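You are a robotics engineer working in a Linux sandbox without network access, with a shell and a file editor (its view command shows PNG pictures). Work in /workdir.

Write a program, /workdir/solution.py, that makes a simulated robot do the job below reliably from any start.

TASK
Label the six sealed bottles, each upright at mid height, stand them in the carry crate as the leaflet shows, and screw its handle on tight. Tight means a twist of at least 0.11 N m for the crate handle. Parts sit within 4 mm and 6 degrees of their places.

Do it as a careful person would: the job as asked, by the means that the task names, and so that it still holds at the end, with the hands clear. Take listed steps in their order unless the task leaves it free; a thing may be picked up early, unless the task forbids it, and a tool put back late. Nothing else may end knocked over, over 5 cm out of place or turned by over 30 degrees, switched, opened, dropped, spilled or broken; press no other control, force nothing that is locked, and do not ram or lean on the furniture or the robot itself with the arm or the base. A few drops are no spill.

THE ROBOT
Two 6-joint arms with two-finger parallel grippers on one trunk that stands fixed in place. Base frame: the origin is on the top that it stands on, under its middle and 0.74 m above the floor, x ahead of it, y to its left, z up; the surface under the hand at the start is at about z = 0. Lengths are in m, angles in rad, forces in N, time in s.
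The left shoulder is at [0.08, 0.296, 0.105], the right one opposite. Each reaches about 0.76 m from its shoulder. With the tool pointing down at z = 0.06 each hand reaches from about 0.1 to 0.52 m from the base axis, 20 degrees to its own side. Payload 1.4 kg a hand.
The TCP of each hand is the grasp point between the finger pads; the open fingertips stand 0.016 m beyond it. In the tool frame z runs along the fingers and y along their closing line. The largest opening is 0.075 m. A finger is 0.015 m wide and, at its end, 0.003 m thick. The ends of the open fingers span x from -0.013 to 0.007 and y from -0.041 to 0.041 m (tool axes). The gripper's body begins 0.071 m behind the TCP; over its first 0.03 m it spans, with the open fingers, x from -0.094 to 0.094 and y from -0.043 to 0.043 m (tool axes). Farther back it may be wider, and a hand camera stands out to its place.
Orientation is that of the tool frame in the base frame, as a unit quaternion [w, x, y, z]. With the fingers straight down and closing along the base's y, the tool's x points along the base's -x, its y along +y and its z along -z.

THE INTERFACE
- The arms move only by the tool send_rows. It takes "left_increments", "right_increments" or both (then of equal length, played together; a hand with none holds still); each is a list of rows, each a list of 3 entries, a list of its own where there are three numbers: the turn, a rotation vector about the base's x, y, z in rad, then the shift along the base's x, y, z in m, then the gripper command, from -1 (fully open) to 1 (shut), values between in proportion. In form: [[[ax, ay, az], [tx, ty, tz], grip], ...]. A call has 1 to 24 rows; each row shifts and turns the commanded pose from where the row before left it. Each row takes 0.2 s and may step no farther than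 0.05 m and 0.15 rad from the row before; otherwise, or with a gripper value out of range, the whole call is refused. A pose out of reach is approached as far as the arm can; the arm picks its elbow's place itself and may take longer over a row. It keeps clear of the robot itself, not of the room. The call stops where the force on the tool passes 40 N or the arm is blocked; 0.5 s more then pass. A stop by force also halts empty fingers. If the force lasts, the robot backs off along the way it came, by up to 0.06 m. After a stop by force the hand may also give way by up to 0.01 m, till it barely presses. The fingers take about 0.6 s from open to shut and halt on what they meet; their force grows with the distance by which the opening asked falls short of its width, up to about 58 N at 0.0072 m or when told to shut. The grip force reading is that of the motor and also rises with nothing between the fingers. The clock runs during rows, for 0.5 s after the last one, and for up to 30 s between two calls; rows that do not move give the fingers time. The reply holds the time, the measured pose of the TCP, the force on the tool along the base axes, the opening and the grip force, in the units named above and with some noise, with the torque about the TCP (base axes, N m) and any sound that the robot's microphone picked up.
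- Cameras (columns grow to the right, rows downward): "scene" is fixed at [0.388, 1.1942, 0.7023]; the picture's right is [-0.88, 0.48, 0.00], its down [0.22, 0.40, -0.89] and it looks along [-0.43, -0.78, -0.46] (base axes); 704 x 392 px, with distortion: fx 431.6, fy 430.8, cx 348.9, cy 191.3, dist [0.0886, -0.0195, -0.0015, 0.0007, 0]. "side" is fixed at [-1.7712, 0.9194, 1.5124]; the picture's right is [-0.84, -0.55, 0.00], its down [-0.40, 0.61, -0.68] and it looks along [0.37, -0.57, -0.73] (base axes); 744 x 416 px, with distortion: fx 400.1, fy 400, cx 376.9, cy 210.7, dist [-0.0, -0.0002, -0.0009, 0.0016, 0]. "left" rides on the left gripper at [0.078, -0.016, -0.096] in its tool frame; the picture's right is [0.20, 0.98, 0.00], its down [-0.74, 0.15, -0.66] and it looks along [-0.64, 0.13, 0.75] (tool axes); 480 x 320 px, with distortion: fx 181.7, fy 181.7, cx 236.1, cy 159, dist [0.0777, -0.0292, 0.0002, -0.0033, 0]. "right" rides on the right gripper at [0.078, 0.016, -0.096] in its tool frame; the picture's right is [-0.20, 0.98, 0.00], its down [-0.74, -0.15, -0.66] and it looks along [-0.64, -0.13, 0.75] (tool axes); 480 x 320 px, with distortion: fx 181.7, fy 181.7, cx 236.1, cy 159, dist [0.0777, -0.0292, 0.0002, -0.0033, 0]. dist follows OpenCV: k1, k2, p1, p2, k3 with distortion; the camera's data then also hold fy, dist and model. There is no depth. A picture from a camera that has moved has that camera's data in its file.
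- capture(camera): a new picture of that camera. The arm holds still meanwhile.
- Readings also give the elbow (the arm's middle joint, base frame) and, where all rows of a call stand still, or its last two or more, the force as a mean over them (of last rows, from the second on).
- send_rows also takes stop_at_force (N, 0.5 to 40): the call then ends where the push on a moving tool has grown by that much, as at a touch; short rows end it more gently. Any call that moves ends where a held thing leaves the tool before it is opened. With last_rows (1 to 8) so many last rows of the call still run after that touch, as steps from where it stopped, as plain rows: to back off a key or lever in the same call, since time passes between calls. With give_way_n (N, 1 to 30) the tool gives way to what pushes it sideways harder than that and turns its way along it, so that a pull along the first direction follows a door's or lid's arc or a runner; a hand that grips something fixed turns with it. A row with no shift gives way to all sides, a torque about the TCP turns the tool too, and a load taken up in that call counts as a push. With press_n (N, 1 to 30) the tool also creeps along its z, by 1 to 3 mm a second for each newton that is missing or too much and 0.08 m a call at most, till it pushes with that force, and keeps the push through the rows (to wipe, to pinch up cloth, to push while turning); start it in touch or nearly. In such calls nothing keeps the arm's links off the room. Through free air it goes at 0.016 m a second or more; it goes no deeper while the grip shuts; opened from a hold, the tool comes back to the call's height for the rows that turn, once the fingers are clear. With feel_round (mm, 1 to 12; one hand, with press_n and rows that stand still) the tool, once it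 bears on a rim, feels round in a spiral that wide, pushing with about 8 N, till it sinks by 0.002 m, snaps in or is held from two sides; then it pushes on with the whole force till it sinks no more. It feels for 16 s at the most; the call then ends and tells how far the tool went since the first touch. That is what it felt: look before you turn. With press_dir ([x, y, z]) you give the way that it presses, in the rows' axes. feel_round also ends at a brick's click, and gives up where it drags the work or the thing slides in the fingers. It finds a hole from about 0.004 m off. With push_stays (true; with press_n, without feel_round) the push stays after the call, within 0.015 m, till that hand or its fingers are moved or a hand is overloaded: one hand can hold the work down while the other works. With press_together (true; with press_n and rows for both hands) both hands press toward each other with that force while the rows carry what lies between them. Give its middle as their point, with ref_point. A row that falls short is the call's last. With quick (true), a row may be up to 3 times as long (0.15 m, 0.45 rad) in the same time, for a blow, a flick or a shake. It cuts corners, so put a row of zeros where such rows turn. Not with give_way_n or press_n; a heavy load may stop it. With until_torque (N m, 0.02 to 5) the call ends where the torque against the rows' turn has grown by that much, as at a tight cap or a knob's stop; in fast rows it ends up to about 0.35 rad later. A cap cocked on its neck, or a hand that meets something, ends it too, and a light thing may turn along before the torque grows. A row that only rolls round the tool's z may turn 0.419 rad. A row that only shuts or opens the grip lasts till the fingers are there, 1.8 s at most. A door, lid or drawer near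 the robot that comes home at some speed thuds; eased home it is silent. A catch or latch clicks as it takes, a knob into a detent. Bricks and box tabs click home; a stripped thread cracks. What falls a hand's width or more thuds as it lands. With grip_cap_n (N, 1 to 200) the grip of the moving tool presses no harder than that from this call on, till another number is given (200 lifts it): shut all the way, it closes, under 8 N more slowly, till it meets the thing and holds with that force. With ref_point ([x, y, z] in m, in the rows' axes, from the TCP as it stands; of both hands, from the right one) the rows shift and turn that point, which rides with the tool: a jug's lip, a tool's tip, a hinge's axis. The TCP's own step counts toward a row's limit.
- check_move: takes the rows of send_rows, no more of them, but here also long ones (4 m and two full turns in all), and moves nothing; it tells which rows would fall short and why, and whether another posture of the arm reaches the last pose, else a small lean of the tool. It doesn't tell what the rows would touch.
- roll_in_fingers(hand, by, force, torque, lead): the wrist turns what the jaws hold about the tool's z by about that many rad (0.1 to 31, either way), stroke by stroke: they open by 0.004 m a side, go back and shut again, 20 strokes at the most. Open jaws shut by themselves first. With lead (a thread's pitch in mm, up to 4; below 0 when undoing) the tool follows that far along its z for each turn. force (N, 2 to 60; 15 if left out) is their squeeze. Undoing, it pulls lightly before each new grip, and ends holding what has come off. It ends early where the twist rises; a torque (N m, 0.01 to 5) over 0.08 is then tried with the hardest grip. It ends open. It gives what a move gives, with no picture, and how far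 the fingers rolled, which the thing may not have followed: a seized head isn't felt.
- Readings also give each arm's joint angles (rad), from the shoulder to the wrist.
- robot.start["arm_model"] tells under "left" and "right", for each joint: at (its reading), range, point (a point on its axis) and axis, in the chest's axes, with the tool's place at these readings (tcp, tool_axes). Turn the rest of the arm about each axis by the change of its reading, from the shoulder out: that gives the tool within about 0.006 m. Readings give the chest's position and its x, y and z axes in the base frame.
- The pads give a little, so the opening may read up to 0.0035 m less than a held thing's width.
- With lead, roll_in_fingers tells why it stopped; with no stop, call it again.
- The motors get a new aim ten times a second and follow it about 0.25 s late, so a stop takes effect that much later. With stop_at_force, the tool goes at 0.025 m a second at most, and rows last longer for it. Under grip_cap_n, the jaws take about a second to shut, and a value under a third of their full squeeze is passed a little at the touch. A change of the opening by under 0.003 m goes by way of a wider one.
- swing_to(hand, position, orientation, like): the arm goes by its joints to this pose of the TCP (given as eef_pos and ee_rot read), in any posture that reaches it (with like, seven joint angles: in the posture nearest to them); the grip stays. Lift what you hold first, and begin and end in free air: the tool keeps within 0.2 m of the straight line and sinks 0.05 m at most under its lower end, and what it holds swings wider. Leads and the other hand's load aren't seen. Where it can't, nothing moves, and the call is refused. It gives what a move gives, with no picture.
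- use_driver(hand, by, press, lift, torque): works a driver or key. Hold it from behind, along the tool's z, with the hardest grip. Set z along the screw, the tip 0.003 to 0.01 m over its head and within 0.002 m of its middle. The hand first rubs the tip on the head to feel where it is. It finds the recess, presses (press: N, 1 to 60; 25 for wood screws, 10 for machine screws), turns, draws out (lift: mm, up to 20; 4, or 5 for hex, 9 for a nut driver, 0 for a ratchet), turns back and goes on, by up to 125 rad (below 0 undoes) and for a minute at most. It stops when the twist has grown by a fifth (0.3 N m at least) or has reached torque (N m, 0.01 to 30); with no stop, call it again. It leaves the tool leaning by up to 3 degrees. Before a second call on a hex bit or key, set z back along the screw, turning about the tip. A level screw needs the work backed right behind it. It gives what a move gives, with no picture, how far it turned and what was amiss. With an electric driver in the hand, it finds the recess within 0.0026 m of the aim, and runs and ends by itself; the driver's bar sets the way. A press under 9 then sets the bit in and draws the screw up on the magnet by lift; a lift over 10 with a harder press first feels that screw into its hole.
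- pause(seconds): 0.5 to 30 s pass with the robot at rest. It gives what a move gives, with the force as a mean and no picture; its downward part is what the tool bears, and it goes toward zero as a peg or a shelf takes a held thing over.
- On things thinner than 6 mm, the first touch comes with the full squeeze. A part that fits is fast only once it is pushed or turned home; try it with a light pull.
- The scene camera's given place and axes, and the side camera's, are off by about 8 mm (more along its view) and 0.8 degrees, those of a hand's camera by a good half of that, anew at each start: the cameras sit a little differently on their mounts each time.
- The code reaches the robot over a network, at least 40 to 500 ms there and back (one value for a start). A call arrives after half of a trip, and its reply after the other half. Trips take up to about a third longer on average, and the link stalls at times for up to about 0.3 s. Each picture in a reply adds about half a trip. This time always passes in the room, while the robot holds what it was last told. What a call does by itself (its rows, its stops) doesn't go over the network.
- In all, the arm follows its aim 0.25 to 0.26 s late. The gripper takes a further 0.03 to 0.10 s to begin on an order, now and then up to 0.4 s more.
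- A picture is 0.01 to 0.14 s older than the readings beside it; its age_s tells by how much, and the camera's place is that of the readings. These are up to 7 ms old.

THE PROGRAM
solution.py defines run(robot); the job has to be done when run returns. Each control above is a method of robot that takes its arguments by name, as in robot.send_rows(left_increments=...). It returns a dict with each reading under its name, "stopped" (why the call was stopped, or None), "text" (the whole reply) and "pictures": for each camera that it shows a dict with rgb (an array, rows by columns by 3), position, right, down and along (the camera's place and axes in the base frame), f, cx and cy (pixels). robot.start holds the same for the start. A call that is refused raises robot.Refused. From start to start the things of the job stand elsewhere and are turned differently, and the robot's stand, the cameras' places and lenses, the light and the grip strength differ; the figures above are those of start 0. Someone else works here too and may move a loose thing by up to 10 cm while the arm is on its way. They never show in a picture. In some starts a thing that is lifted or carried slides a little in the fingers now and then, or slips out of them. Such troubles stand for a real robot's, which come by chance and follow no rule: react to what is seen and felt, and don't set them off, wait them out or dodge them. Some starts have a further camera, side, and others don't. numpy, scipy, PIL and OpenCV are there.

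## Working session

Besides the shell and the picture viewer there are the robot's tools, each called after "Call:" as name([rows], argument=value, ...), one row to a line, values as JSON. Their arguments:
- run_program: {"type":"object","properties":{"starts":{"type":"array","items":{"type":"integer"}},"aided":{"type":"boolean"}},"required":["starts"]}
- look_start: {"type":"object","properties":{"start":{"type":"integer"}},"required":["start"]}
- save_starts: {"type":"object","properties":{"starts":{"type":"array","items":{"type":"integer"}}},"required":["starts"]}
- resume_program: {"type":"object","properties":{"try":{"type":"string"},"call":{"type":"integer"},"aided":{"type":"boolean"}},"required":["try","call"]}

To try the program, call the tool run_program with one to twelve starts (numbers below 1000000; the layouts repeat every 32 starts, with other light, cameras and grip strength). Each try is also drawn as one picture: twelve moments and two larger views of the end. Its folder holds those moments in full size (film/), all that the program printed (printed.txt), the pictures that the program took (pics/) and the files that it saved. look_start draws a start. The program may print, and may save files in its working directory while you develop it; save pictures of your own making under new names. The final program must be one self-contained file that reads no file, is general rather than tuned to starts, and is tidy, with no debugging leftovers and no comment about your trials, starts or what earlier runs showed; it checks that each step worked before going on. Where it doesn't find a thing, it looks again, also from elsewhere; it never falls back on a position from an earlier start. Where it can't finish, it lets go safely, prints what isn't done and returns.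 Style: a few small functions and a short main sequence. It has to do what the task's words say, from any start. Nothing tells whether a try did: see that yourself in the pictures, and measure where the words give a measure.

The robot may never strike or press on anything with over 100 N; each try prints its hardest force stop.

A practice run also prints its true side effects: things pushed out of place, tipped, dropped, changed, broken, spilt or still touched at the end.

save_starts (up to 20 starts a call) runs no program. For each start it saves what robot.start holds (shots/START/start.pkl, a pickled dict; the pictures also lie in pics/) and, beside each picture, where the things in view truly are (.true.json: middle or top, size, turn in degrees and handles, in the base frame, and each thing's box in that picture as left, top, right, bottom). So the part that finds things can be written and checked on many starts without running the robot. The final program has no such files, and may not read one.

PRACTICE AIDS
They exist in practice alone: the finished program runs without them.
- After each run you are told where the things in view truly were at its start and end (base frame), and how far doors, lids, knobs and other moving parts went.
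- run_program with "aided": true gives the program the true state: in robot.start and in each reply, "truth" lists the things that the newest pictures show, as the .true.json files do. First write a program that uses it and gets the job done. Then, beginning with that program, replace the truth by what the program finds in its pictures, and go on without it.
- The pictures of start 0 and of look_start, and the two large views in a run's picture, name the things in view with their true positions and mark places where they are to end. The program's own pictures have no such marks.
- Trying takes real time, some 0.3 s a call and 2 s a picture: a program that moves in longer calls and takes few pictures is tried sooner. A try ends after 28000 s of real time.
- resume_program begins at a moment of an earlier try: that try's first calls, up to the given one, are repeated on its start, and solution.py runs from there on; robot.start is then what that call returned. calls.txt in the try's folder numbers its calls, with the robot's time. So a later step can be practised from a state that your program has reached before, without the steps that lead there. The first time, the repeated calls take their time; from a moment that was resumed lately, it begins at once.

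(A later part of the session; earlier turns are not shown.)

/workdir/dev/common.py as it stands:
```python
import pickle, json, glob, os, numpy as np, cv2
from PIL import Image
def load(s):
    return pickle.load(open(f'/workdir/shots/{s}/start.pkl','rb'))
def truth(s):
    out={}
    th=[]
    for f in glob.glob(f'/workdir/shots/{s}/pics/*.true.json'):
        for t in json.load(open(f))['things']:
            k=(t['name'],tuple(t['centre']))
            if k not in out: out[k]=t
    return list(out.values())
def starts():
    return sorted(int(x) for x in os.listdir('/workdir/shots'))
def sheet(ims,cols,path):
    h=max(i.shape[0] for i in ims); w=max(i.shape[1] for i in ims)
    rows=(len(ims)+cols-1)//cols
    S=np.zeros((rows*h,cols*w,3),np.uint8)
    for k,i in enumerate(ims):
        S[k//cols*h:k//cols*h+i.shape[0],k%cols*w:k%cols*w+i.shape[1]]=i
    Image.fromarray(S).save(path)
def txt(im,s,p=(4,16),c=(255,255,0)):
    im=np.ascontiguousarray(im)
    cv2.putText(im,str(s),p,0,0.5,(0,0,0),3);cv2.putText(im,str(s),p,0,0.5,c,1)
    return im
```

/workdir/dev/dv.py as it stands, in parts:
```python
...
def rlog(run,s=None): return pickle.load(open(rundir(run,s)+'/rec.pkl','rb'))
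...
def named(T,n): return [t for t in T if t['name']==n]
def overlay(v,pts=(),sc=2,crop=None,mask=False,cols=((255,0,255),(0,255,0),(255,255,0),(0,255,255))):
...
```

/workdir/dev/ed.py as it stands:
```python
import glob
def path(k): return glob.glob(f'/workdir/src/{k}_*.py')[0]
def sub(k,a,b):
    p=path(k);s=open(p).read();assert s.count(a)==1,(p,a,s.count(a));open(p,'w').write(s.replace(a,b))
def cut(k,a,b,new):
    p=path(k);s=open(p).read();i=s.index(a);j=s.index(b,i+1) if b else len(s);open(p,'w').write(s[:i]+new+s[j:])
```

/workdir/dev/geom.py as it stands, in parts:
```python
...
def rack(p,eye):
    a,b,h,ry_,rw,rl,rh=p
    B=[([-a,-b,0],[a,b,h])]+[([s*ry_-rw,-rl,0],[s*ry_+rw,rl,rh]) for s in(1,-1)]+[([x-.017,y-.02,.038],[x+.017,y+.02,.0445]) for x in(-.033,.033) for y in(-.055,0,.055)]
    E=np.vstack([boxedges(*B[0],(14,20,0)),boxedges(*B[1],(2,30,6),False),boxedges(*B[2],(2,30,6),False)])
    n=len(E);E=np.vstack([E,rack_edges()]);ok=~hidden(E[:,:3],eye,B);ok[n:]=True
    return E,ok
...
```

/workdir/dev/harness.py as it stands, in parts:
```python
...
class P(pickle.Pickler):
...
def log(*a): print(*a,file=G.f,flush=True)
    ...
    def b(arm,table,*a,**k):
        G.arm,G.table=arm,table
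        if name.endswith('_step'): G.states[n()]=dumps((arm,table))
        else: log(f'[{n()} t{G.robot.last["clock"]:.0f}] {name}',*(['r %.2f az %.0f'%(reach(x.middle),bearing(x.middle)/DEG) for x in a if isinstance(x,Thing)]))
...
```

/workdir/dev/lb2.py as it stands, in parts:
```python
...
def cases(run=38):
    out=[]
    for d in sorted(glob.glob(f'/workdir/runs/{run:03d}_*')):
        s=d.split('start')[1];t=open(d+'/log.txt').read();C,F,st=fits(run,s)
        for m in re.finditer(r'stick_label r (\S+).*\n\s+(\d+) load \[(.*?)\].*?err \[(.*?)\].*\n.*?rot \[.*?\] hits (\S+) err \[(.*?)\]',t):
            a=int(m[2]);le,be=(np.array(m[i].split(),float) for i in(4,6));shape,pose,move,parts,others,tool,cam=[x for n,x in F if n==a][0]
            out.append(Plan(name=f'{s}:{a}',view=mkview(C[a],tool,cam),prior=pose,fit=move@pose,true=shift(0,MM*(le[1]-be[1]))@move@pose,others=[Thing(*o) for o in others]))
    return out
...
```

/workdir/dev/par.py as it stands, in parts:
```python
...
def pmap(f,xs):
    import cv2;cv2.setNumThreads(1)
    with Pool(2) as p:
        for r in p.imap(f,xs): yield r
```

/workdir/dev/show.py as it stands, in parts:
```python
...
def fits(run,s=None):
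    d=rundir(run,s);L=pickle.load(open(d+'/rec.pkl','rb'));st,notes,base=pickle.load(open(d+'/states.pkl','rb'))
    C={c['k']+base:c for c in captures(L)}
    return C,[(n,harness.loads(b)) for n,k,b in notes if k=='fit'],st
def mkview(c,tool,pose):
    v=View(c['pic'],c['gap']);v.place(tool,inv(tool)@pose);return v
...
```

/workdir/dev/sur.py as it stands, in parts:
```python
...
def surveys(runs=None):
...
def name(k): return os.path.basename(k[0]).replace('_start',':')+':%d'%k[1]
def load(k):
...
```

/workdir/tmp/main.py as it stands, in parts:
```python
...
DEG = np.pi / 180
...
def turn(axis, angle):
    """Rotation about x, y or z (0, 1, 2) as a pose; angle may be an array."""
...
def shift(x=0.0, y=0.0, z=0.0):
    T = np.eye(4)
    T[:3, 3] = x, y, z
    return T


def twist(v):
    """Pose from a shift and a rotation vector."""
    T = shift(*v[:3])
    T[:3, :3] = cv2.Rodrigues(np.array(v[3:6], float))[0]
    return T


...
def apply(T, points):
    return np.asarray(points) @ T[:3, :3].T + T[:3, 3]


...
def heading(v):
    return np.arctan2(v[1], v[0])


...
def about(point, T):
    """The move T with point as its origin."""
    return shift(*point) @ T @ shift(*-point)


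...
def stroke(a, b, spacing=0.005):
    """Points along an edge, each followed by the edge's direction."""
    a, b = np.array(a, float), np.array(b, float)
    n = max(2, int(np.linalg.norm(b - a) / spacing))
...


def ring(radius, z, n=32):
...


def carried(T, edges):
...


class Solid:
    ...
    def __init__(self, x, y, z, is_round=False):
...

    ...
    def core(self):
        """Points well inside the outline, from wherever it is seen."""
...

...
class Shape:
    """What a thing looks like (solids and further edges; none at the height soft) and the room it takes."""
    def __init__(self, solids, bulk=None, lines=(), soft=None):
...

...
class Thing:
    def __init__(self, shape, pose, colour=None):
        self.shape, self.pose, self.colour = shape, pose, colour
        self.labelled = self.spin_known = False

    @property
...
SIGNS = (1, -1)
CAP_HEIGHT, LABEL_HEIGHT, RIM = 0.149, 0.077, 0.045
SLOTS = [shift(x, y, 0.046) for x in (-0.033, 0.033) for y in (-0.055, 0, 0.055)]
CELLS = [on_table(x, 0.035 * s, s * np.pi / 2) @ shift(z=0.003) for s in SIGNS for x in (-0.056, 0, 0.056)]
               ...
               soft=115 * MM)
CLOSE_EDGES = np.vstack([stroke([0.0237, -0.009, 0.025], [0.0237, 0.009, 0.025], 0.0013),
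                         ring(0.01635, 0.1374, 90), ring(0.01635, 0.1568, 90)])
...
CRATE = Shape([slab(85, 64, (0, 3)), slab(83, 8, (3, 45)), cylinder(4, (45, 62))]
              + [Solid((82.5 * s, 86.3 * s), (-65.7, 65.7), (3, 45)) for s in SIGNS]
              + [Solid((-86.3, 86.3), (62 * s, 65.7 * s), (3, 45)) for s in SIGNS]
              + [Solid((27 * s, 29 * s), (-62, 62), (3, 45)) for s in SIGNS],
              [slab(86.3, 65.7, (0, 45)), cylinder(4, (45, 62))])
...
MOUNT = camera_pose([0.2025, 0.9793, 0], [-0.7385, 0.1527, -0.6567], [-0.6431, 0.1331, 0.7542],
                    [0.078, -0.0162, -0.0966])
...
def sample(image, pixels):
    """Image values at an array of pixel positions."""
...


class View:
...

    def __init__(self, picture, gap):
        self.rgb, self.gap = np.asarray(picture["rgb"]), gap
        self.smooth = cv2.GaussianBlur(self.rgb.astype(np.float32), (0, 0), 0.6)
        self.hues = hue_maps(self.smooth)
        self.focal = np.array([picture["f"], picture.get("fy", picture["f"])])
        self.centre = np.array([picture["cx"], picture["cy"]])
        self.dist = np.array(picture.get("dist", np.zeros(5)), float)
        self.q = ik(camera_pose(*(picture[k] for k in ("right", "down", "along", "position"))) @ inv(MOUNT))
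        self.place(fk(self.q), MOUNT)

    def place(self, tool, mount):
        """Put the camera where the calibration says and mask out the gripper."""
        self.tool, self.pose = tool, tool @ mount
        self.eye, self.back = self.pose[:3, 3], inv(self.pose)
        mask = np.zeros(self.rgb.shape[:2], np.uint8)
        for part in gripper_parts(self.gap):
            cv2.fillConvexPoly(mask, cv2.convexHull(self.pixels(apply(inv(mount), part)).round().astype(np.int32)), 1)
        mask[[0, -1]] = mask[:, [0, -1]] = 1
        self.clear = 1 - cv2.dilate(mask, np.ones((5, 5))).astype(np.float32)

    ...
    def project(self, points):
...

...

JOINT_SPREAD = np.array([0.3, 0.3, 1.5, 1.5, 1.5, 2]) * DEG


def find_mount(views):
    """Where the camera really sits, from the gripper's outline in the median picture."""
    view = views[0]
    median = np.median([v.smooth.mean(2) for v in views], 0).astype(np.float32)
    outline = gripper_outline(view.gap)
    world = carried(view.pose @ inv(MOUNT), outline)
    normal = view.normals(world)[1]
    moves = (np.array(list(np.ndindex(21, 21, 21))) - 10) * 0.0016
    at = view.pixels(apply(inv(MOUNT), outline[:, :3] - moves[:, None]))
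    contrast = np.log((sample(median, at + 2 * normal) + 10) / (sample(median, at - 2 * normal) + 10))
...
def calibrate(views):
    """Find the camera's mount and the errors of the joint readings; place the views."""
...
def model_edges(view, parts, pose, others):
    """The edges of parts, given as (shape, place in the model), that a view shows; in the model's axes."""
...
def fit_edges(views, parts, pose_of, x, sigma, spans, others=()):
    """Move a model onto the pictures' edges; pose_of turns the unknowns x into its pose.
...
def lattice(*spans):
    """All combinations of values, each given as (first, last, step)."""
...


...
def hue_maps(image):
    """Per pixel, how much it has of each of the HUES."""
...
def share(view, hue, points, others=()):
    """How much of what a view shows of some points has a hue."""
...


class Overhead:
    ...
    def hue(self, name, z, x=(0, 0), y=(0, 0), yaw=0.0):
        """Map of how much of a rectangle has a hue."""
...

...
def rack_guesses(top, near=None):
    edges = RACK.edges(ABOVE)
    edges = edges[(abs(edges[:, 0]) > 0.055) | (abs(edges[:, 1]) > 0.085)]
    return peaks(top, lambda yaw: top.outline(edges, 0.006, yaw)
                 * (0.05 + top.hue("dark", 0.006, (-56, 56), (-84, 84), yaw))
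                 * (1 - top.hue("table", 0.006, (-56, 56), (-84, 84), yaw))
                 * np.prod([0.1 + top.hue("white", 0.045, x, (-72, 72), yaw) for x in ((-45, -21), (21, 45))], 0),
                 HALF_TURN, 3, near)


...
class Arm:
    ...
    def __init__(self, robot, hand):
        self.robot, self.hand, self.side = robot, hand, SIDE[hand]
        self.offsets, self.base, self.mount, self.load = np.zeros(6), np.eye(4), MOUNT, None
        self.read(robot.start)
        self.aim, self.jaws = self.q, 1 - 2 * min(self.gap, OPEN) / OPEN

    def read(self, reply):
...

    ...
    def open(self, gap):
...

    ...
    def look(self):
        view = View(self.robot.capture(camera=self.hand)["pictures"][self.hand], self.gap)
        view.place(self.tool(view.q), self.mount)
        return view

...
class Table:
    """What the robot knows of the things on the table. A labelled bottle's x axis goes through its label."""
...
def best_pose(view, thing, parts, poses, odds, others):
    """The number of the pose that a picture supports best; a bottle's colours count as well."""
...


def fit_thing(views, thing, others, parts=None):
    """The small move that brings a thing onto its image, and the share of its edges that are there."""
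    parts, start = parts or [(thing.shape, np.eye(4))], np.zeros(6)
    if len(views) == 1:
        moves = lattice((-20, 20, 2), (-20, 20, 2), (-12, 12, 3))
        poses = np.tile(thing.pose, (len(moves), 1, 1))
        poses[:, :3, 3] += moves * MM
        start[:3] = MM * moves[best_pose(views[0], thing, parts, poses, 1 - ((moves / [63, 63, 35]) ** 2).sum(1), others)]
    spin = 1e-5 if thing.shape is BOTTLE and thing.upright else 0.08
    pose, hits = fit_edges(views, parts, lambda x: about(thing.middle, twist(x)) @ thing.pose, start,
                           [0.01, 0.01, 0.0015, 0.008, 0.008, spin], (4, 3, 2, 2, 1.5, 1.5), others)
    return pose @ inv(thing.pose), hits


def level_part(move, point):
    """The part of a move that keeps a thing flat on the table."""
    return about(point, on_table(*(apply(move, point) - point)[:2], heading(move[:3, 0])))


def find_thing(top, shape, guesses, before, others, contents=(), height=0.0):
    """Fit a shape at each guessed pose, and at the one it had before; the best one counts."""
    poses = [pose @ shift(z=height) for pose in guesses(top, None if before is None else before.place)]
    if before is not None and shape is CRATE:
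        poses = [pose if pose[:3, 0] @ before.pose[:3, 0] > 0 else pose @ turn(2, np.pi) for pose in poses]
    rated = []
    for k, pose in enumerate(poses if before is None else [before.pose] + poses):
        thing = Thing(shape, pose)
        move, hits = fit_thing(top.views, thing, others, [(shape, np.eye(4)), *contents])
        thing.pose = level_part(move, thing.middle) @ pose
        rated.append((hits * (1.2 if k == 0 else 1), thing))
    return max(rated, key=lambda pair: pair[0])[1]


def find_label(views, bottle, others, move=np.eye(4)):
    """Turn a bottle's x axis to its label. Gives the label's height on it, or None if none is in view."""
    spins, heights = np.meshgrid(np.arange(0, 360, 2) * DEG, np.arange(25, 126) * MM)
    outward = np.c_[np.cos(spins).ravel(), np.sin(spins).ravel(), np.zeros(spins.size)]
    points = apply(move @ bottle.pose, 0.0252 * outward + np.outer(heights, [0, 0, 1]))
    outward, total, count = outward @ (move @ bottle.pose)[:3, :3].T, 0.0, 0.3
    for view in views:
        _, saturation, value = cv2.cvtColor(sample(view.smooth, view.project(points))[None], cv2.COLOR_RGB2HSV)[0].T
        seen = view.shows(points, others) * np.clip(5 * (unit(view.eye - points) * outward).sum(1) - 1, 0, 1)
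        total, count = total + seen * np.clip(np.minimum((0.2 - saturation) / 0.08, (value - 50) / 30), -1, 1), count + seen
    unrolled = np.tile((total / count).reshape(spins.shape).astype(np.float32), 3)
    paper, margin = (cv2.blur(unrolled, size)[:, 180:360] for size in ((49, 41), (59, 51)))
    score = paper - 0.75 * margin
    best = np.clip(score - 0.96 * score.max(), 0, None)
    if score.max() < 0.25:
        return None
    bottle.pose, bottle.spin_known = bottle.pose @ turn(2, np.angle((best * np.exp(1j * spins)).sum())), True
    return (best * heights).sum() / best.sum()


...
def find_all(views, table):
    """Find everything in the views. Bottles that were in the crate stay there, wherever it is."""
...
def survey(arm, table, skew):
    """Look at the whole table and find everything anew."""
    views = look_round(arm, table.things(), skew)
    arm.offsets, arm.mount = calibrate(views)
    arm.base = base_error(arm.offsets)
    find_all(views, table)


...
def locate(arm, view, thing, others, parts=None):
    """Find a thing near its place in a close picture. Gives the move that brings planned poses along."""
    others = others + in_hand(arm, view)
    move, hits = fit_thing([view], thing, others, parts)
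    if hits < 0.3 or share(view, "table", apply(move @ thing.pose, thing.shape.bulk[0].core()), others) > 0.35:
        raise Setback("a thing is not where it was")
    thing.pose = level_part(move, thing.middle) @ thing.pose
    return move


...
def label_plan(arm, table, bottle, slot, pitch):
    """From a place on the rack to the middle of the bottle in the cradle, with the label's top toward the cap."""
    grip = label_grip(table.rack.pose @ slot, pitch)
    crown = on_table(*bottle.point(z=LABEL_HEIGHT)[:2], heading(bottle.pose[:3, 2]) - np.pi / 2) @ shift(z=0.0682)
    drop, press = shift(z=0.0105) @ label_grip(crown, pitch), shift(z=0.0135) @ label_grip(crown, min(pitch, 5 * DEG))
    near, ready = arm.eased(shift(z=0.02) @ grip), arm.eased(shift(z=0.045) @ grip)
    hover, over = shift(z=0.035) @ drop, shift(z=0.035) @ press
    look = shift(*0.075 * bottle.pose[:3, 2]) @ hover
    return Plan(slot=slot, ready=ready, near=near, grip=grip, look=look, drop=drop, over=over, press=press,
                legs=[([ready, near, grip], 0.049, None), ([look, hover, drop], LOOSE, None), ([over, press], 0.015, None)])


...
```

```bash
cd /workdir/dev; cp -r ../src ../src_bak_038; cat > /tmp/e1.py <<'EOF'
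from ed import *
sub('c','''    def __init__(self, picture, gap):
        self.rgb, self.gap = np.asarray(picture["rgb"]), gap
        self.smooth = cv2.GaussianBlur(self.rgb.astype(np.float32), (0, 0), 0.6)
        self.hues = hue_maps(self.smooth)
''','''    def __init__(self, picture, gap, gain=1.0):
        self.rgb, self.gap = np.asarray(picture["rgb"]), gap
        self.balance(gain)
''')
sub('c','''    def place(self, tool, mount):
''','''    def balance(self, gain):
        self.smooth = cv2.GaussianBlur((self.rgb * gain).astype(np.float32), (0, 0), 0.6)
        self.hues = hue_maps(self.smooth)

    def place(self, tool, mount):
''')
sub('c','''JOINT_SPREAD = np.array([0.3, 0.3, 1.5, 1.5, 1.5, 2]) * DEG

''','''JOINT_SPREAD = np.array([0.3, 0.3, 1.5, 1.5, 1.5, 2]) * DEG
TABLE_COLOUR = np.array([122, 144, 162])


def white_balance(views):
    """Find the gains that give the table's top its own colour, and put them on the views."""
    gain = TABLE_COLOUR / np.median(np.vstack([view.rgb[view.hues["table"] * view.clear > 0] for view in views]), 0)
    for view in views:
        view.balance(gain)
    return gain

''')
sub('e','''        self.offsets, self.base, self.mount, self.load = np.zeros(6), np.eye(4), MOUNT, None
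''','''        self.offsets, self.base, self.mount, self.gain, self.load = np.zeros(6), np.eye(4), MOUNT, 1.0, None
''')
sub('e','''["pictures"][self.hand], self.gap)''','''["pictures"][self.hand], self.gap, self.gain)''')
sub('f','''    arm.offsets, arm.mount = calibrate(views)
''','''    arm.gain = white_balance(views)
    arm.offsets, arm.mount = calibrate(views)
''')
sub('d','''                 * (1 - top.hue("table", 0.006, (-56, 56), (-84, 84), yaw))
''','''                 * (1 - 0.6 * top.hue("table", 0.006, (-56, 56), (-84, 84), yaw))
                 * (1 - top.hue("white", 0.045, (-4, 4), (-72, 72), yaw)) ** 2
''')
sub('b','''        self.labelled = self.spin_known = False
''','''        self.labelled = self.spin_known = self.confirmed = False
''')
cut('f','def find_thing','def find_label','''def find_thing(top, shape, guesses, before, others, contents=(), height=0.0):
    """Fit a shape at each guessed pose; the best one counts. What was seen from close by is sought near its place."""
    known = before is not None and before.confirmed
    poses = [pose @ shift(z=height) for pose in guesses(top, before.place if known else None)]
    if before is not None and shape is CRATE:
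        poses = [pose if pose[:3, 0] @ before.pose[:3, 0] > 0 else pose @ turn(2, np.pi) for pose in poses]
    rated = []
    for k, pose in enumerate([before.pose] + poses if known else poses):
        thing = Thing(shape, pose)
        move, hits = fit_thing(top.views, thing, others, [(shape, np.eye(4)), *contents])
        thing.pose, thing.confirmed = level_part(move, thing.middle) @ pose, known
        rated.append((hits * (1.2 if k == 0 else 1), thing))
    return max(rated, key=lambda pair: pair[0])[1]


''')
sub('f','''    thing.pose = level_part(move, thing.middle) @ thing.pose
    return move
''','''    thing.pose, thing.confirmed = level_part(move, thing.middle) @ thing.pose, True
    return move
''')
EOF
PYTHONPATH=. python /tmp/e1.py; cat dv.py par.py | head -60
cat > fa.py <<'EOF'
"""find_all on all first surveys, against the truth"""
from sur import *
import sys
def one(k):
    V,T,off,mount=load(k);g=white_balance(V);t=Table()
    try: find_all(V,t)
    except Setback as e: return name(k)+' '+str(e)
    out=[]
    def e(th,nm):
        L=named(T,nm)
        return min(np.linalg.norm((th.middle-x['centre'])[:2]) for x in L)*1000 if L else -1
    lb=named(T,'sticky label')
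    er=np.linalg.norm(np.mean([l['centre'] for l in lb],0)[:2]-t.rack.place[:2])*1000 if len(lb)==6 else -1
    E=[e(t.crate,'carry crate'),e(t.cradle,'bottle cradle'),er,e(t.handle,'crate handle'),max(e(b,'sealed bottle') for b in t.bottles)]
    return name(k)+' '+str(np.round(g,2))+' '+str(np.round(E).astype(int))+(' BAD' if max(E)>20 else '')
if __name__=='__main__':
    S=[k for k in surveys() if k[1]<10];R=list(pmap(one,S))
    print(len(R));print(*[r for r in R if 'BAD' in r or '[' not in r or os.environ.get('ALL')],sep='\n')
EOF
time python fa.py
```

```text
import build;M=build.load()
from main import *
import pickle,glob,os,time
from common import sheet,txt
np.set_printoptions(precision=2,suppress=True,linewidth=170)
def rundir(run,s=None): return sorted(glob.glob(f'/workdir/runs/{run:03d}_start{"*" if s is None else s}'))[0]
def rlog(run,s=None): return pickle.load(open(rundir(run,s)+'/rec.pkl','rb'))
def captures(L):
    out=[];last=L[0][2]
    for k,(n,kw,r) in enumerate(L):
        if n=='capture': out.append(dict(k=k,pic=r['pictures'][kw['camera']],gap=last['left_finger_gap'],truth=r.get('truth') or [],r=last))
        else: last=r
    return out
def alltruth(C): return list({(t['name'],tuple(np.round(t['centre'],2))):t for c in C for t in c['truth']}.values())
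SV={int(d.split('start')[1]):d for d in sorted(glob.glob('/workdir/runs/031_*')+glob.glob('/workdir/runs/036_*'))}
def sviews(s,fresh=False):
    C=captures(pickle.load(open(SV[s]+'/rec.pkl','rb')))[:len(OUTLOOKS)];V=[View(c['pic'],c['gap']) for c in C];f=f'/workdir/tmp/cal3_{s}.pkl'
    if fresh or not os.path.exists(f):
        off,mount=calibrate(V);pickle.dump((off,mount,[v.tool for v in V]),open(f,'wb'))
    off,mount,own=pickle.load(open(f,'rb'))
    for v,o in zip(V,own): v.place(o,mount)
    return V,alltruth(C),off,mount
def tpose(t,dy=0): return on_table(*t['centre'][:2],(t['yaw']+dy)*DEG)
def named(T,n): return [t for t in T if t['name']==n]
def overlay(v,pts=(),sc=2,crop=None,mask=False,cols=((255,0,255),(0,255,0),(255,255,0),(0,255,255))):
    im=v.rgb.copy()
    if mask: im[v.clear<.5]//=2
    im=cv2.resize(im,None,fx=sc,fy=sc,interpolation=cv2.INTER_CUBIC)
    for k,P in enumerate(pts):
        if len(P)==0: continue
        for u in (v.project(P[:,:3]) if P.shape[1]>2 else P): cv2.circle(im,tuple((((u+.5)*sc-.5)*8).round().astype(int).tolist()),7,cols[k%len(cols)],-1,16,3)
    im=im[::-1,::-1]
    if crop: im=im[int(crop[1]*sc):int(crop[3]*sc),int(crop[0]*sc):int(crop[2]*sc)]
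    return np.ascontiguousarray(im)
def vis_edges(v,shape,T,others=()):
    E=carried(T,shape.edges(apply(inv(T),v.eye)));return E[v.shows(E[:,:3],others)]
import os
os.environ['OMP_NUM_THREADS']=os.environ['OPENBLAS_NUM_THREADS']='1'
from multiprocessing import Pool
def pmap(f,xs):
    import cv2;cv2.setNumThreads(1)
    with Pool(2) as p:
        for r in p.imap(f,xs): yield r
31

real	6m49.123s
user	13m0.974s
sys	0m2.808s
```

```bash
cd /workdir/dev; cat > lb3.py <<'EOF'
from lb2 import *
def edge(view,pose,r=.0235):
    eye=apply(inv(pose),view.eye)
    a,z=np.meshgrid(heading(eye)+np.arange(-35,36,5)*DEG,np.arange(100,124,.25)*MM)
    blue=np.log(sample(view.smooth,view.project(apply(pose,np.dstack([r*np.cos(a),r*np.sin(a),z]))))[...,2]+10)
    rise=np.median(blue[6:]-blue[:-6],1)
    k=rise.argmax()
    return z[3:-3,0][k],rise[k],np.arctan2(.1115-eye[2],np.hypot(*eye[:2])-r)/DEG,np.hypot(*eye[:2])
for c in cases():
    zt=edge(c.view,c.true);zf=edge(c.view,c.fit)
    d=apply(inv(c.true),c.fit[:3,3])[2]
    print(c.name,'true-frame z %.1f rise %.2f ang %.0f dist %.0f | fit err %.1f'%(1000*zt[0],zt[1],zt[2],1000*zt[3],1000*d))
EOF
python lb3.py | sort -k8 -n | awk '{printf "%s %s %s a%s d%s e%s | ", $1,$4,$6,$8,$10,$14; if (NR%4==0) print ""}'
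```

```text
400003:69 113.0 0.44 a9 d164 e-1.1 | 400031:321 111.0 0.42 a13 d154 e-0.8 | 400031:203 111.8 0.41 a15 d155 e0.0 | 400003:127 113.5 0.46 a16 d161 e1.1 | 
400003:184 112.2 0.48 a16 d158 e0.2 | 400003:243 113.5 0.44 a16 d161 e1.3 | 400031:379 110.8 0.42 a17 d158 e-1.0 | 400031:575 111.5 0.39 a17 d158 e-0.1 | 
400003:303 112.0 0.56 a18 d161 e2.7 | 400003:420 111.2 0.61 a19 d162 e-1.0 | 400031:145 111.0 0.55 a19 d154 e0.5 | 400031:261 113.8 0.54 a19 d157 e0.3 | 
400012:70 110.8 0.47 a20 d156 e-1.3 | 300008:70 114.2 0.59 a21 d169 e1.9 | 300008:126 112.8 0.50 a22 d169 e1.0 | 400012:145 110.8 0.45 a22 d160 e4.8 | 
400012:290 112.2 0.38 a22 d161 e5.8 | 400012:404 111.8 0.62 a22 d165 e2.5 | 400012:347 110.8 0.60 a23 d162 e-1.4 | 400012:462 109.8 0.60 a23 d165 e-1.5 | 
400023:71 114.0 0.63 a28 d142 e1.2 | 400023:130 116.5 0.58 a31 d146 e5.6 | 400023:187 121.2 0.34 a36 d130 e4.4 | 400023:245 116.8 0.39 a42 d118 e7.2 | 
400023:444 110.5 0.44 a46 d98 e4.8 | 400023:300 117.0 0.35 a50 d103 e-9.6 | 
```

```bash
cd /workdir/dev; cat sp.py; cat ver.py
```

```text
"""sp.py run: error budget of the label's direction in the crate"""
from show import *
import re,sys
def lab(T,c):
    L=[t for t in named(T,'sticky label') if np.hypot(*(np.array(t['centre'])-c)[:2])<.03 and t['tilt']>60]
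    return min(L,key=lambda t:np.hypot(*(np.array(t['centre'])-c)[:2])) if L else None
w=lambda a:(a+180)%360-180
for d in sorted(glob.glob(f'/workdir/runs/{int(sys.argv[1]):03d}_*')):
    s=d.split('start')[1];t=open(d+'/log.txt').read();L=pickle.load(open(d+'/rec.pkl','rb'));print(s);C,F,st=fits(int(sys.argv[1]),s)
    for m in re.finditer(r'pick_up\n\s+(\d+) fit.*\n.*\n\s+(\d+) settle.*\n\s+(\d+) gap.*\n.*put_in_crate\n\s+(\d+) load.*\n.*fit crate.*yaw (\S+)/(\S+)\n(?:\s.*\n)*?\s+(\d+) settle.*\n\s+(\d+) lower_in True',t):
        a=int(m[1]);shape,pose,move,*_=[x for n,x in F if n==a][0];c=pose[:3,3];l=lab(L[a][2]['truth'],c)
        if not l: print('  no label in view',a);continue
        y0=l['yaw'];est=w(heading((move@pose)[:3,0])/DEG+90-y0);o=[]
        for k in(int(m[2]),int(m[3]),int(m[7]),int(m[8]),int(m[8])+3):
            r=L[k][2];p=np.array(r['left_eef_pos']);b=min(named(r['truth'],'sealed bottle'),key=lambda t:np.linalg.norm(t['centre']-p+[0,0,.07]));l=lab(r['truth'],b['centre']);K=named(r['truth'],'carry crate')
            o.append((l['yaw'] if l else np.nan,K[0]['yaw'] if K else np.nan,b['yaw']))
        print('  %d est err %.1f | grip %+.0f | crate est %.1f | vs crate: hover %.0f in %.0f end %.0f'%(a,est,w(o[1][0]-y0),(float(m[5])-float(m[6])+90)%180-90,*[(x[0]-x[1]+90)%180-90 for x in o[2:]]))
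"""ver.py: hits and tint of close fits, at the right place and with the thing displaced"""
from par import *
from show import *
from harness import NAME
def items(runs):
    for d in runs:
        run,s=os.path.basename(d).split('_start');C,F,st=fits(int(run),s)
        for n,f in F:
            if n in C and sum(m==n for m,_ in F)==1: yield d,n,C[n],f
def measure(v,shape,pose,parts,O):
    th=Thing(shape,pose);move,hits=fit_thing.__wrapped__([v],th,O,parts) if hasattr(fit_thing,'__wrapped__') else fit_thing([v],th,O,parts)
    return move,hits,tint_of(v,th,parts,move,O)
def tint_of(v,th,parts,move,O): return 1-share(v,'table',apply(move@th.pose,th.shape.solids[0].core()),O)
def one(d):
    out=[];rng=np.random.default_rng(0);seen=set()
    for _,n,c,(shape,pose,move,parts,others,tool,cam) in items([d]):
        if n in seen or sum(1 for x in [0]): pass
        v=mkview(c,tool,cam);O=[Thing(s,p) for s,p in others]
        m,h,t=measure(v,shape,pose,parts,O);bad=[]
        for k in range(4):
            a=rng.uniform(0,7);r=rng.uniform(.03,.1);S=shift(r*np.cos(a),r*np.sin(a))
            m2,h2,t2=measure(v,shape,S@pose,parts,O)
            if np.linalg.norm(apply(m2@S@pose,shape.middle)-apply(m@pose,shape.middle))>.008: bad.append((h2,t2))
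        out.append((NAME[shape].split()[-1]+('' if pose[2,2]>.7 else 'L'),os.path.basename(d),n,h,t,bad))
    return out
if __name__=='__main__':
    R=sum(pmap(one,sum((sorted(glob.glob(f'/workdir/runs/{r}_*')) for r in sys.argv[1:]),[])),[])
    for nm in sorted({r[0] for r in R}):
        X=[r for r in R if r[0]==nm];G=np.array([r[3:5] for r in X]);B=np.array(sum((r[5] for r in X),[]))
        print(nm,len(G),'good hits',np.percentile(G[:,0],[0,5,25,50]),'tint',np.percentile(G[:,1],[0,5,25,50]),'| bad hits',np.percentile(B[:,0],[50,75,95,100]),'tint',np.percentile(B[:,1],[50,75,95,100]),'accepted %.2f'%((B>[.3,.75]).all(1).mean()))
        print('   worst',[(r[1][-4:],r[2],round(float(r[3]),2),round(float(r[4]),2)) for r in sorted(X,key=lambda r:r[4])[:4]])
```

```bash
cd /workdir/dev; cat > /tmp/e1.py <<'EOF'
from ed import *
sub('b','''CAP_HEIGHT, LABEL_HEIGHT, RIM = 0.149, 0.077, 0.045
''','''CAP_HEIGHT, FILLED, LABEL_HEIGHT, RIM = 0.149, 0.112, 0.076, 0.045
''')
sub('b','''CLOSE_EDGES = ''','''LABELLED = Shape(BOTTLE.solids, BOTTLE.bulk, [carried(turn(2, 0.76 * s), stroke([0.0252, 0, 0.062], [0.0252, 0, 0.09], 0.001))
                                              for s in SIGNS], BOTTLE.soft)
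CLOSE_EDGES = ''')
cut('f','def fit_thing','def level_part','''def lengthwise_error(view, pose):
    """How far a lying bottle is off along its axis; the top edge of its filling shows this best."""
    eye = apply(inv(pose), view.eye)
    spins, heights = np.meshgrid(heading(eye) + np.arange(-35, 36, 5) * DEG, FILLED + np.arange(-12, 12.1, 0.25) * MM)
    points = apply(pose, np.dstack([0.0235 * np.cos(spins), 0.0235 * np.sin(spins), heights]))
    blue = np.log(sample(view.smooth, view.project(points))[..., 2] + 10)
    rise = np.median(blue[6:] - blue[:-6], 1)
    return heights[3 + rise.argmax(), 0] - FILLED if rise.max() > 0.25 and 0.035 < eye[2] < FILLED else 0.0


def fit_thing(views, thing, others, parts=None):
    """The small move that brings a thing onto its image, and the share of its edges that are there."""
    standing = thing.shape is BOTTLE and thing.upright
    parts, start = parts or [(LABELLED if standing and thing.spin_known else thing.shape, np.eye(4))], np.zeros(6)
    if len(views) == 1:
        moves = lattice((-20, 20, 2), (-20, 20, 2), (-12, 12, 3))
        poses = np.tile(thing.pose, (len(moves), 1, 1))
        poses[:, :3, 3] += moves * MM
        start[:3] = MM * moves[best_pose(views[0], thing, parts, poses, 1 - ((moves / [63, 63, 35]) ** 2).sum(1), others)]
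    spin = 1e-5 if standing and not thing.spin_known else 0.08
    pose, hits = fit_edges(views, parts, lambda x: about(thing.middle, twist(x)) @ thing.pose, start,
                           [0.01, 0.01, 0.0015, 0.008, 0.008, spin], (4, 3, 2, 2, 1.5, 1.5), others)
    if thing.shape is BOTTLE and not standing and len(views) == 1:
        pose = pose @ shift(z=lengthwise_error(views[0], pose))
    return pose @ inv(thing.pose), hits


''')
sub('h','''    look = shift(*0.075 * bottle.pose[:3, 2]) @ hover
''','''    look = shift(*0.075 * bottle.pose[:3, 2]) @ over
''')
EOF
PYTHONPATH=. python /tmp/e1.py
cat > sp2.py <<'EOF'
"""spin estimate after standing a labelled bottle down"""
from show import *
import re,sys
from par import pmap
def lab(T,c):
    L=[t for t in named(T,'sticky label') if np.hypot(*(np.array(t['centre'])-c)[:2])<.03 and t['tilt']>60]
    return min(L,key=lambda t:np.hypot(*(np.array(t['centre'])-c)[:2])) if L else None
w=lambda a:(a+180)%360-180
def one(d):
    run,s=os.path.basename(d).split('_start');t=open(d+'/log.txt').read();C,F,st=fits(int(run),s);out=[]
    for n,(shape,pose,move,parts,others,tool,cam) in F:
        if shape is not BOTTLE or pose[2,2]<.7 or n not in C or sum(m==n for m,_ in F)>1: continue
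        l=lab(C[n]['truth'],pose[:3,3])
        if not l: continue
        v=mkview(C[n],tool,cam);O=[Thing(*o) for o in others];b=Thing(BOTTLE,pose,'amber' if share(v,'amber',apply(move@pose,BOTTLE.bulk[0].core()))>share(v,'green',apply(move@pose,BOTTLE.bulk[0].core())) else 'green')
        stood=bool(re.search(r'\n\s+%d label'%n,t))
        e=lambda P:w(heading(P[:3,0])/DEG+90-l['yaw'])
        if stood:
            mv,h=fit_thing([v],b,O);m0=b.middle;b.pose=level_part(mv,m0)@b.pose
            if find_label([v],b,O,mv@inv(level_part(mv,m0))) is None: continue
        b.spin_known=True
        e0=e(b.pose);mv,h=fit_thing([v],b,O)
        out.append((s,n,stood,e0,e(mv@b.pose),h,w(heading(v.eye-b.place)/DEG+90-l['yaw'])))
    return out
if __name__=='__main__':
    R=sum(pmap(one,sorted(glob.glob('/workdir/runs/038_*'))),[])
    for st in(True,False):
        X=[r for r in R if r[2]==st];print('stood' if st else 'pick',np.std([r[3:5] for r in X],0),np.mean([r[3:5] for r in X],0))
        print(' | '.join('%s:%d %.0f>%.0f v%.0f'%(r[0][-2:],r[1],r[3],r[4],r[6]) for r in X))
EOF
time python sp2.py
```

```text
stood [3.24 4.46] [1.64 2.56]
08:98 3>3 v4 | 03:271 -1>6 v-2 | 03:450 6>8 v14 | 12:98 4>5 v9 | 12:319 1>5 v3 | 12:614 -1>2 v15 | 12:717 -6>-6 v-6 | 23:100 6>3 v7 | 23:272 1>4 v5 | 23:471 1>4 v12 | 31:232 4>-6 v5
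pick [36.97 35.51] [-9.4  -9.84]
03:331 -6>-9 v4 | 03:453 -1>-0 v-98 | 03:476 -3>-4 v92 | 03:500 2>-3 v-95 | 03:523 -3>-2 v87 | 03:548 6>4 v-95 | 03:573 -2>-5 v91 | 12:493 -4>-4 v153 | 12:517 1>1 v160 | 12:542 -170>-164 v100 | 12:600 0>5 v15 | 12:616 -1>-1 v168 | 12:639 4>-2 v-27 | 12:662 -1>-5 v-19 | 12:720 -6>-4 v-20 | 23:473 -4>-7 v-133 | 23:519 1>0 v64 | 23:566 1>0 v57 | 23:589 -2>1 v50 | 23:657 -2>2 v49
real	0m9.671s
user	0m16.532s
sys	0m1.511s
```

```bash
cd /workdir/dev; cat > sp3.py <<'EOF'
from sp2 import *
ims=[]
for s,call in [('400003',271),('400003',450),('400012',319),('400012',717),('400031',232),('400023',100)]:
    C,F,st=fits(38,s);shape,pose,move,parts,others,tool,cam=[x for n,x in F if n==call][0]
    v=mkview(C[call],tool,cam);O=[Thing(*o) for o in others];b=Thing(BOTTLE,pose,'amber' if share(v,'amber',apply(move@pose,BOTTLE.bulk[0].core()))>share(v,'green',apply(move@pose,BOTTLE.bulk[0].core())) else 'green')
    mv,h=fit_thing([v],b,O);m0=b.middle;b.pose=level_part(mv,m0)@b.pose;find_label([v],b,O,mv@inv(level_part(mv,m0)));mv,h=fit_thing([v],b,O);P=mv@b.pose
    c=v.project(apply(P,[0,0,.09]));x,y=480-c[0],320-c[1]
    E=carried(P,model_edges(v,[(LABELLED,np.eye(4))],P,O))
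    ims.append(txt(overlay(v,[E[::2]],4,(max(0,x-50),max(0,y-55),max(0,x-50)+100,max(0,y-55)+110)),s+':%d'%call))
sheet(ims,3,'/workdir/tmp/a.png')
EOF
python sp3.py
```

```text
(no output)
```

View /workdir/tmp/a.png

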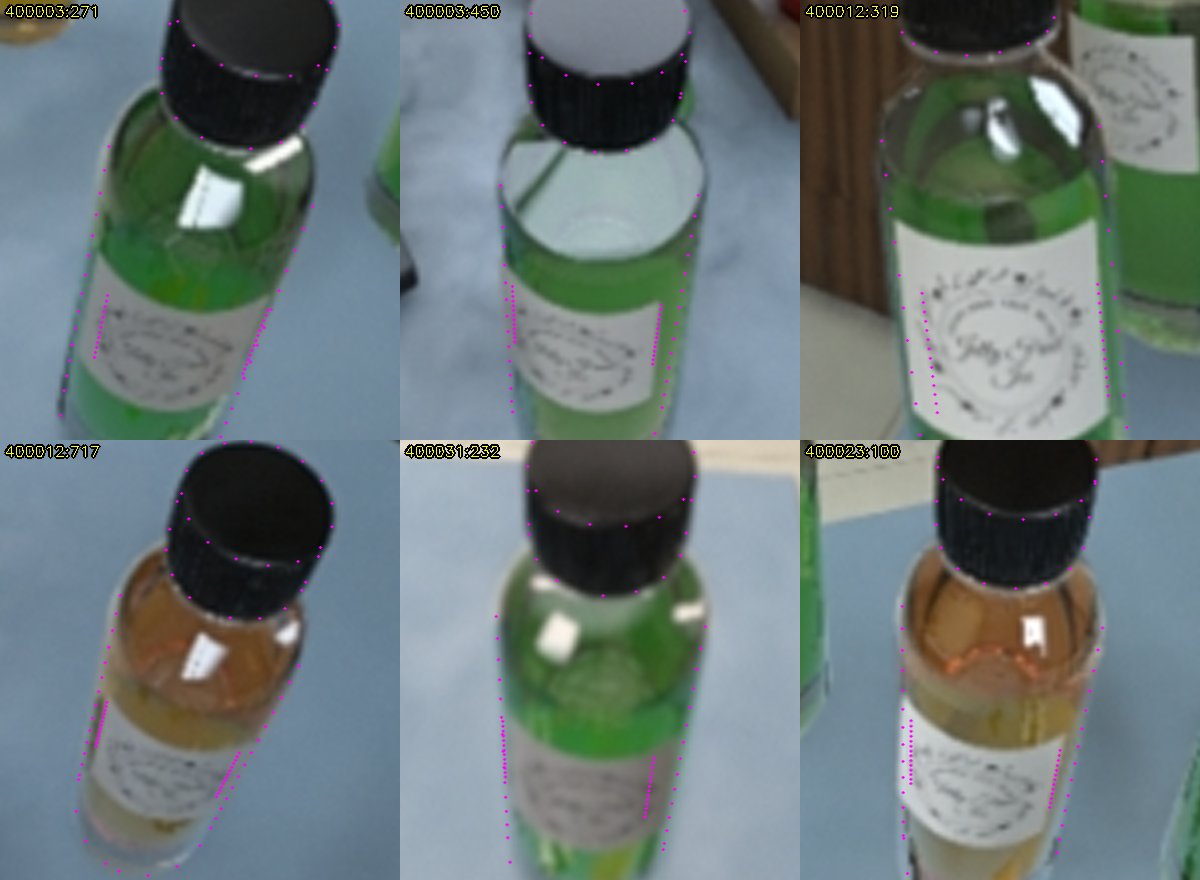

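```bash
cd /workdir/dev; cat > sp4.py <<'EOF'
from show import *
import re,sys
from par import pmap
from sp2 import lab,w
def cases(d):
    run,s=os.path.basename(d).split('_start');t=open(d+'/log.txt').read();C,F,st=fits(int(run),s);out=[];L=rlog(int(run),s)
    for n,(shape,pose,move,parts,others,tool,cam) in F:
        if shape is not BOTTLE or pose[2,2]<.7 or n not in C or sum(m==n for m,_ in F)>1: continue
        if not re.search(r'\n\s+%d label'%n,t): continue
        l=None
        for k in range(n,min(len(L),n+400)):
            l=lab(L[k][2].get('truth') or [],pose[:3,3])
            if l: break
        if not l: continue
        v=mkview(C[n],tool,cam);O=[Thing(*o) for o in others];b=Thing(BOTTLE,pose,'amber' if share(v,'amber',apply(move@pose,BOTTLE.bulk[0].core()))>share(v,'green',apply(move@pose,BOTTLE.bulk[0].core())) else 'green')
        mv,h=fit_thing([v],b,O);m0=b.middle;b.pose=level_part(mv,m0)@b.pose;rest=mv@inv(level_part(mv,m0))
        hh=find_label([v],b,O,rest)
        if hh is None: continue
        out.append((s+':%d'%n,v,rest@b.pose,O,hh,l['yaw']))
    return out
K=sum((cases(d) for d in sorted(glob.glob('/workdir/runs/038_*'))),[])
def shell(a,h,arcs):
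    E=[carried(turn(2,a*s),stroke([.0252,0,h-.018],[.0252,0,h+.018],.001)) for s in SIGNS]
    if arcs:
        for z in(h-.02,h+.02):
            R=ring(.0252,z,160);E.append(R[abs(np.arctan2(R[:,1],R[:,0]))<a-.05])
    return E
if __name__=='__main__':
  print(len(K),'find_label',np.std([w(heading(k[2][:3,0])/DEG+90-k[5]) for k in K]))
  for solids in(1,0):
   for arcs in(0,1):
    for a in(46,48,50,52):
        E=[]
        for nm,v,P,O,h,y in K:
            S=Shape(BOTTLE.solids if solids else [BOTTLE.solids[1]],BOTTLE.bulk,shell(a*DEG,h,arcs),BOTTLE.soft);mid=apply(P,[0,0,.078])
            Q,hits=fit_edges([v],[(S,np.eye(4))],lambda x:about(mid,twist(x))@P,np.zeros(6),[.002,.002,.0015,.008,.008,.15],(3,2,2,1.5,1.5),O)
            E.append(w(heading(Q[:3,0])/DEG+90-y))
        print(solids,arcs,a,'mean %.1f sd %.1f max %.1f'%(np.mean(E),np.std(E),np.max(np.abs(E))))
EOF
time python sp4.py
```

```text
11 find_label 3.2439766290850445
1 0 46 mean 0.3 sd 3.2 max 6.8
1 0 48 mean -1.4 sd 4.2 max 12.7
1 0 50 mean -2.5 sd 4.0 max 13.1
1 0 52 mean -2.6 sd 3.9 max 10.7
1 1 46 mean 0.5 sd 3.1 max 6.9
1 1 48 mean -1.3 sd 3.9 max 11.8
1 1 50 mean -2.2 sd 3.6 max 12.1
1 1 52 mean -2.3 sd 3.4 max 7.6
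0 0 46 mean 1.0 sd 3.1 max 7.3
0 0 48 mean -0.7 sd 4.0 max 11.9
0 0 50 mean -2.1 sd 3.6 max 12.3
0 0 52 mean -2.0 sd 3.8 max 7.8
0 1 46 mean 1.0 sd 3.0 max 6.9
0 1 48 mean -0.9 sd 3.8 max 11.3
0 1 50 mean -1.9 sd 3.3 max 10.5
0 1 52 mean -1.9 sd 3.5 max 7.1
real	0m15.635s
user	0m14.887s
sys	0m1.110s
```

```bash
cd /workdir/dev; cat > /tmp/e1.py <<'EOF'
from ed import *
cut('b','LABELLED = ','CLOSE_EDGES = ','')
sub('f','''    standing = thing.shape is BOTTLE and thing.upright
    parts, start = parts or [(LABELLED if standing and thing.spin_known else thing.shape, np.eye(4))], np.zeros(6)
''','''    parts, start = parts or [(thing.shape, np.eye(4))], np.zeros(6)
''')
sub('f','''    spin = 1e-5 if standing and not thing.spin_known else 0.08
''','''    spin = 1e-5 if thing.shape is BOTTLE and thing.upright else 0.08
''')
sub('f','''    if thing.shape is BOTTLE and not standing and len(views) == 1:''','''    if thing.shape is BOTTLE and not thing.upright and len(views) == 1:''')
EOF
PYTHONPATH=. python /tmp/e1.py; grep -n "400012" -r /dev/null; sed -n '/^\[5[34][0-9] /,+12p' ../runs/038_start400012/log.txt | cut -c1-170 | head -30; cat rz.py | head -5; grep -h -A1 "stand_down" ../runs/038_*/log.txt | grep load | cut -c1-100 | head -40
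```

```text
[540 t1181] pick_up
   542 fit bottle views 1 move [ 0.2 -0.2  0.7] rot [ 0.   0.3 -0. ] hits 0.54 err [-2.2 -1.8] z 79.0 tilt 0 yaw 0.0/-142.0
      share table 0.00
   544 settle [-0.2 -0.1 -0.7] [0.1 0.1 0.3] pitch 20
   547 gap 31.9 > 31.9
[547 t1198] stand_down r 0.22 az 79
   550 load [-2.5  0.8 -2.5] [-0.3 -1.3  0. ] err [-2.2  0.2] z 100.0 tilt 1 yaw 14.2/-128.0
   552 settle [-0.5  0.2 -1. ] [-0.1 -0.   0.1] pitch 19
   556 fit bottle views 1 move [-1.  -1.9 -1.8] rot [ 0.2  0.1 -0. ] hits 0.40 err [-2.3 -0.6] z 79.0 tilt 0 yaw 14.6/-128.0
      share table 0.00
   556 label None true height 82.5 spin err 168.2 radial 21.0
   556 PRINT setback: a label is out of sight
[556 t1217] let_go
"""rz.py run: the bottle's true tilt and seat after each raise_up"""
from dv import *
import re,sys
np.set_printoptions(precision=1)
for d in sorted(glob.glob(f'/workdir/runs/{int(sys.argv[1]):03d}_*')):
   92 load [14.   1.9 -1. ] [-0.6  1.4  0. ] err [6.5 0.9] z 96.0 tilt 4 yaw 143.4/-130.0
   90 load [-12.6  -0.4   1.9] [ 0.2 -7.3 -0. ] err [ 1.6 10.2] z 93.0 tilt 6 yaw -109.2/126.0
   150 load [-14.7   1.1   3.6] [-0.4 -8.7  0. ] err [4.8 7.8] z 97.0 tilt 8 yaw -131.7/-135.0
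   206 load [-9.7 -0.3  3.1] [ 0.3 -5.9 -0. ] err [-2.   6.4] z 95.0 tilt 3 yaw -48.4/-33.0
   266 load [3.1 0.5 0.4] [-0.1 -1.2  0. ] err [-2.9  5.4] z 96.0 tilt 2 yaw -61.3/-172.0
   326 load [-11.9   1.1   2.6] [-0.2 -7.9  0. ] err [-8.3  0.3] z 97.0 tilt 6 yaw 59.2/73.0
   383 load [-6.4  0.4  5.2] [-0.1 -5.9  0. ] err [-5.1 -6.5] z 84.0 tilt 4 yaw -128.4/-143.0
   444 load [-4.4  1.1 -4. ] [-0.3 -4.7  0. ] err [-3.1  2.1] z 99.0 tilt 5 yaw 142.8/-109.0
   92 load [10.3  0.2  1.5] [-0.   2.2  0. ] err [-4.2 -0.4] z 93.0 tilt 5 yaw -106.6/174.0
   111 load [-0.2 -0.6  0.3] [ 0.3 -0.1 -0. ] err [-1.5 -1.5] z 91.0 tilt 4 yaw 54.7/-63.0
   167 load [-23.5   0.7  18.4] [-0.2 -8.9  0. ] err [24.4 -9.5] z 92.0 tilt 7 yaw 175.5/-141.0
   313 load [-17.1  -0.5   4.9] [  0.3 -10.4  -0. ] err [ 2.2 -2.9] z 97.0 tilt 9 yaw -154.2/136.0
   369 load [16.8 -0.5 -4.3] [ 0.2  4.5 -0. ] err [7.6 9.7] z 93.0 tilt 25 yaw -127.7/24.0
   427 load [ 8.5  1.  -1.2] [-0.3  2.1  0. ] err [  4.1 -17.4] z 104.0 tilt 10 yaw 115.4/146.0
   484 load [17.2 -0.  -8.8] [ 0.1  5.4 -0. ] err [ 5.7 -7.3] z 102.0 tilt 8 yaw 130.5/74.0
   550 load [-2.5  0.8 -2.5] [-0.3 -1.3  0. ] err [-2.2  0.2] z 100.0 tilt 1 yaw 14.2/-128.0
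   608 load [ 0.7  0.4 -0.5] [-0.2 -0.3  0. ] err [ 0.3 -5.6] z 98.0 tilt 1 yaw 106.6/154.0
   711 load [1.1 0.2 0.3] [ 0.  -1.5 -0. ] err [-4.5 -0.2] z 97.0 tilt 6 yaw 113.5/93.0
   94 load [13.   0.4 -8.2] [-0.1  2.3  0. ] err [0.3 1.5] z 104.0 tilt 2 yaw -116.4/139.0
   153 load [-1.9  1.6 -4.4] [-0.5 -2.3  0. ] err [ 7.8 13.3] z 107.0 tilt 6 yaw -121.4/156.0
   210 load [15.1 -0.5 -1.2] [ 0.3  4.3 -0. ] err [7.1 1.6] z 96.0 tilt 9 yaw 174.2/115.0
   266 load [20.1 -0.  -3.3] [0.  6.5 0. ] err [ 1.1 -1.1] z 96.0 tilt 9 yaw 128.6/-22.0
   322 load [ 4.4  0.1 -3.6] [ 0.1 -1.7 -0. ] err [1.8 9.7] z 103.0 tilt 3 yaw -136.2/128.0
   465 load [13.4 -0.4 -7.5] [ 0.2  2.5 -0. ] err [-2.  -0.3] z 99.0 tilt 4 yaw 78.1/90.0
   649 load [-40.6   0.6   0.9] [ -0.1 -11.8   0. ] err [1.7 4.8] z 106.0 tilt 10 yaw 16.5/-31.0
   52 load [-17.9   0.3  -5.3] [-0.1 -4.   0. ] err [-23.7 -26.8] z 111.0 tilt 32 yaw -129.4/-80.0
   110 load [-25.4  -0.5   7.7] [  0.3 -12.2  -0. ] err [4.3 2.4] z 93.0 tilt 9 yaw 23.1/-7.0
   167 load [-11.6   0.5   4.2] [-0.1 -6.7  0. ] err [6.8 0.8] z 95.0 tilt 1 yaw -153.9/-66.0
   226 load [ 5.1  0.8 -4.5] [-0.2 -0.8  0. ] err [-4.5 -5.3] z 98.0 tilt 2 yaw -11.5/-119.0
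   343 load [-1.5 -0.   1.9] [-0.  -1.9 -0. ] err [ 8.9 -4.9] z 94.0 tilt 4 yaw 158.4/-39.0
   399 load [-7.6  0.5  0. ] [-0.1 -5.   0. ] err [2.2 6.7] z 101.0 tilt 1 yaw -115.9/-101.0
   540 load [-3.   0.9 -2.1] [-0.2 -1.5  0. ] err [ 4.2 -2.5] z 101.0 tilt 1 yaw -128.0/-99.0
   596 load [-2.7 -0.1 -0.2] [ 0.2 -2.5 -0. ] err [0.4 5.7] z 102.0 tilt 2 yaw -109.8/-39.0
```

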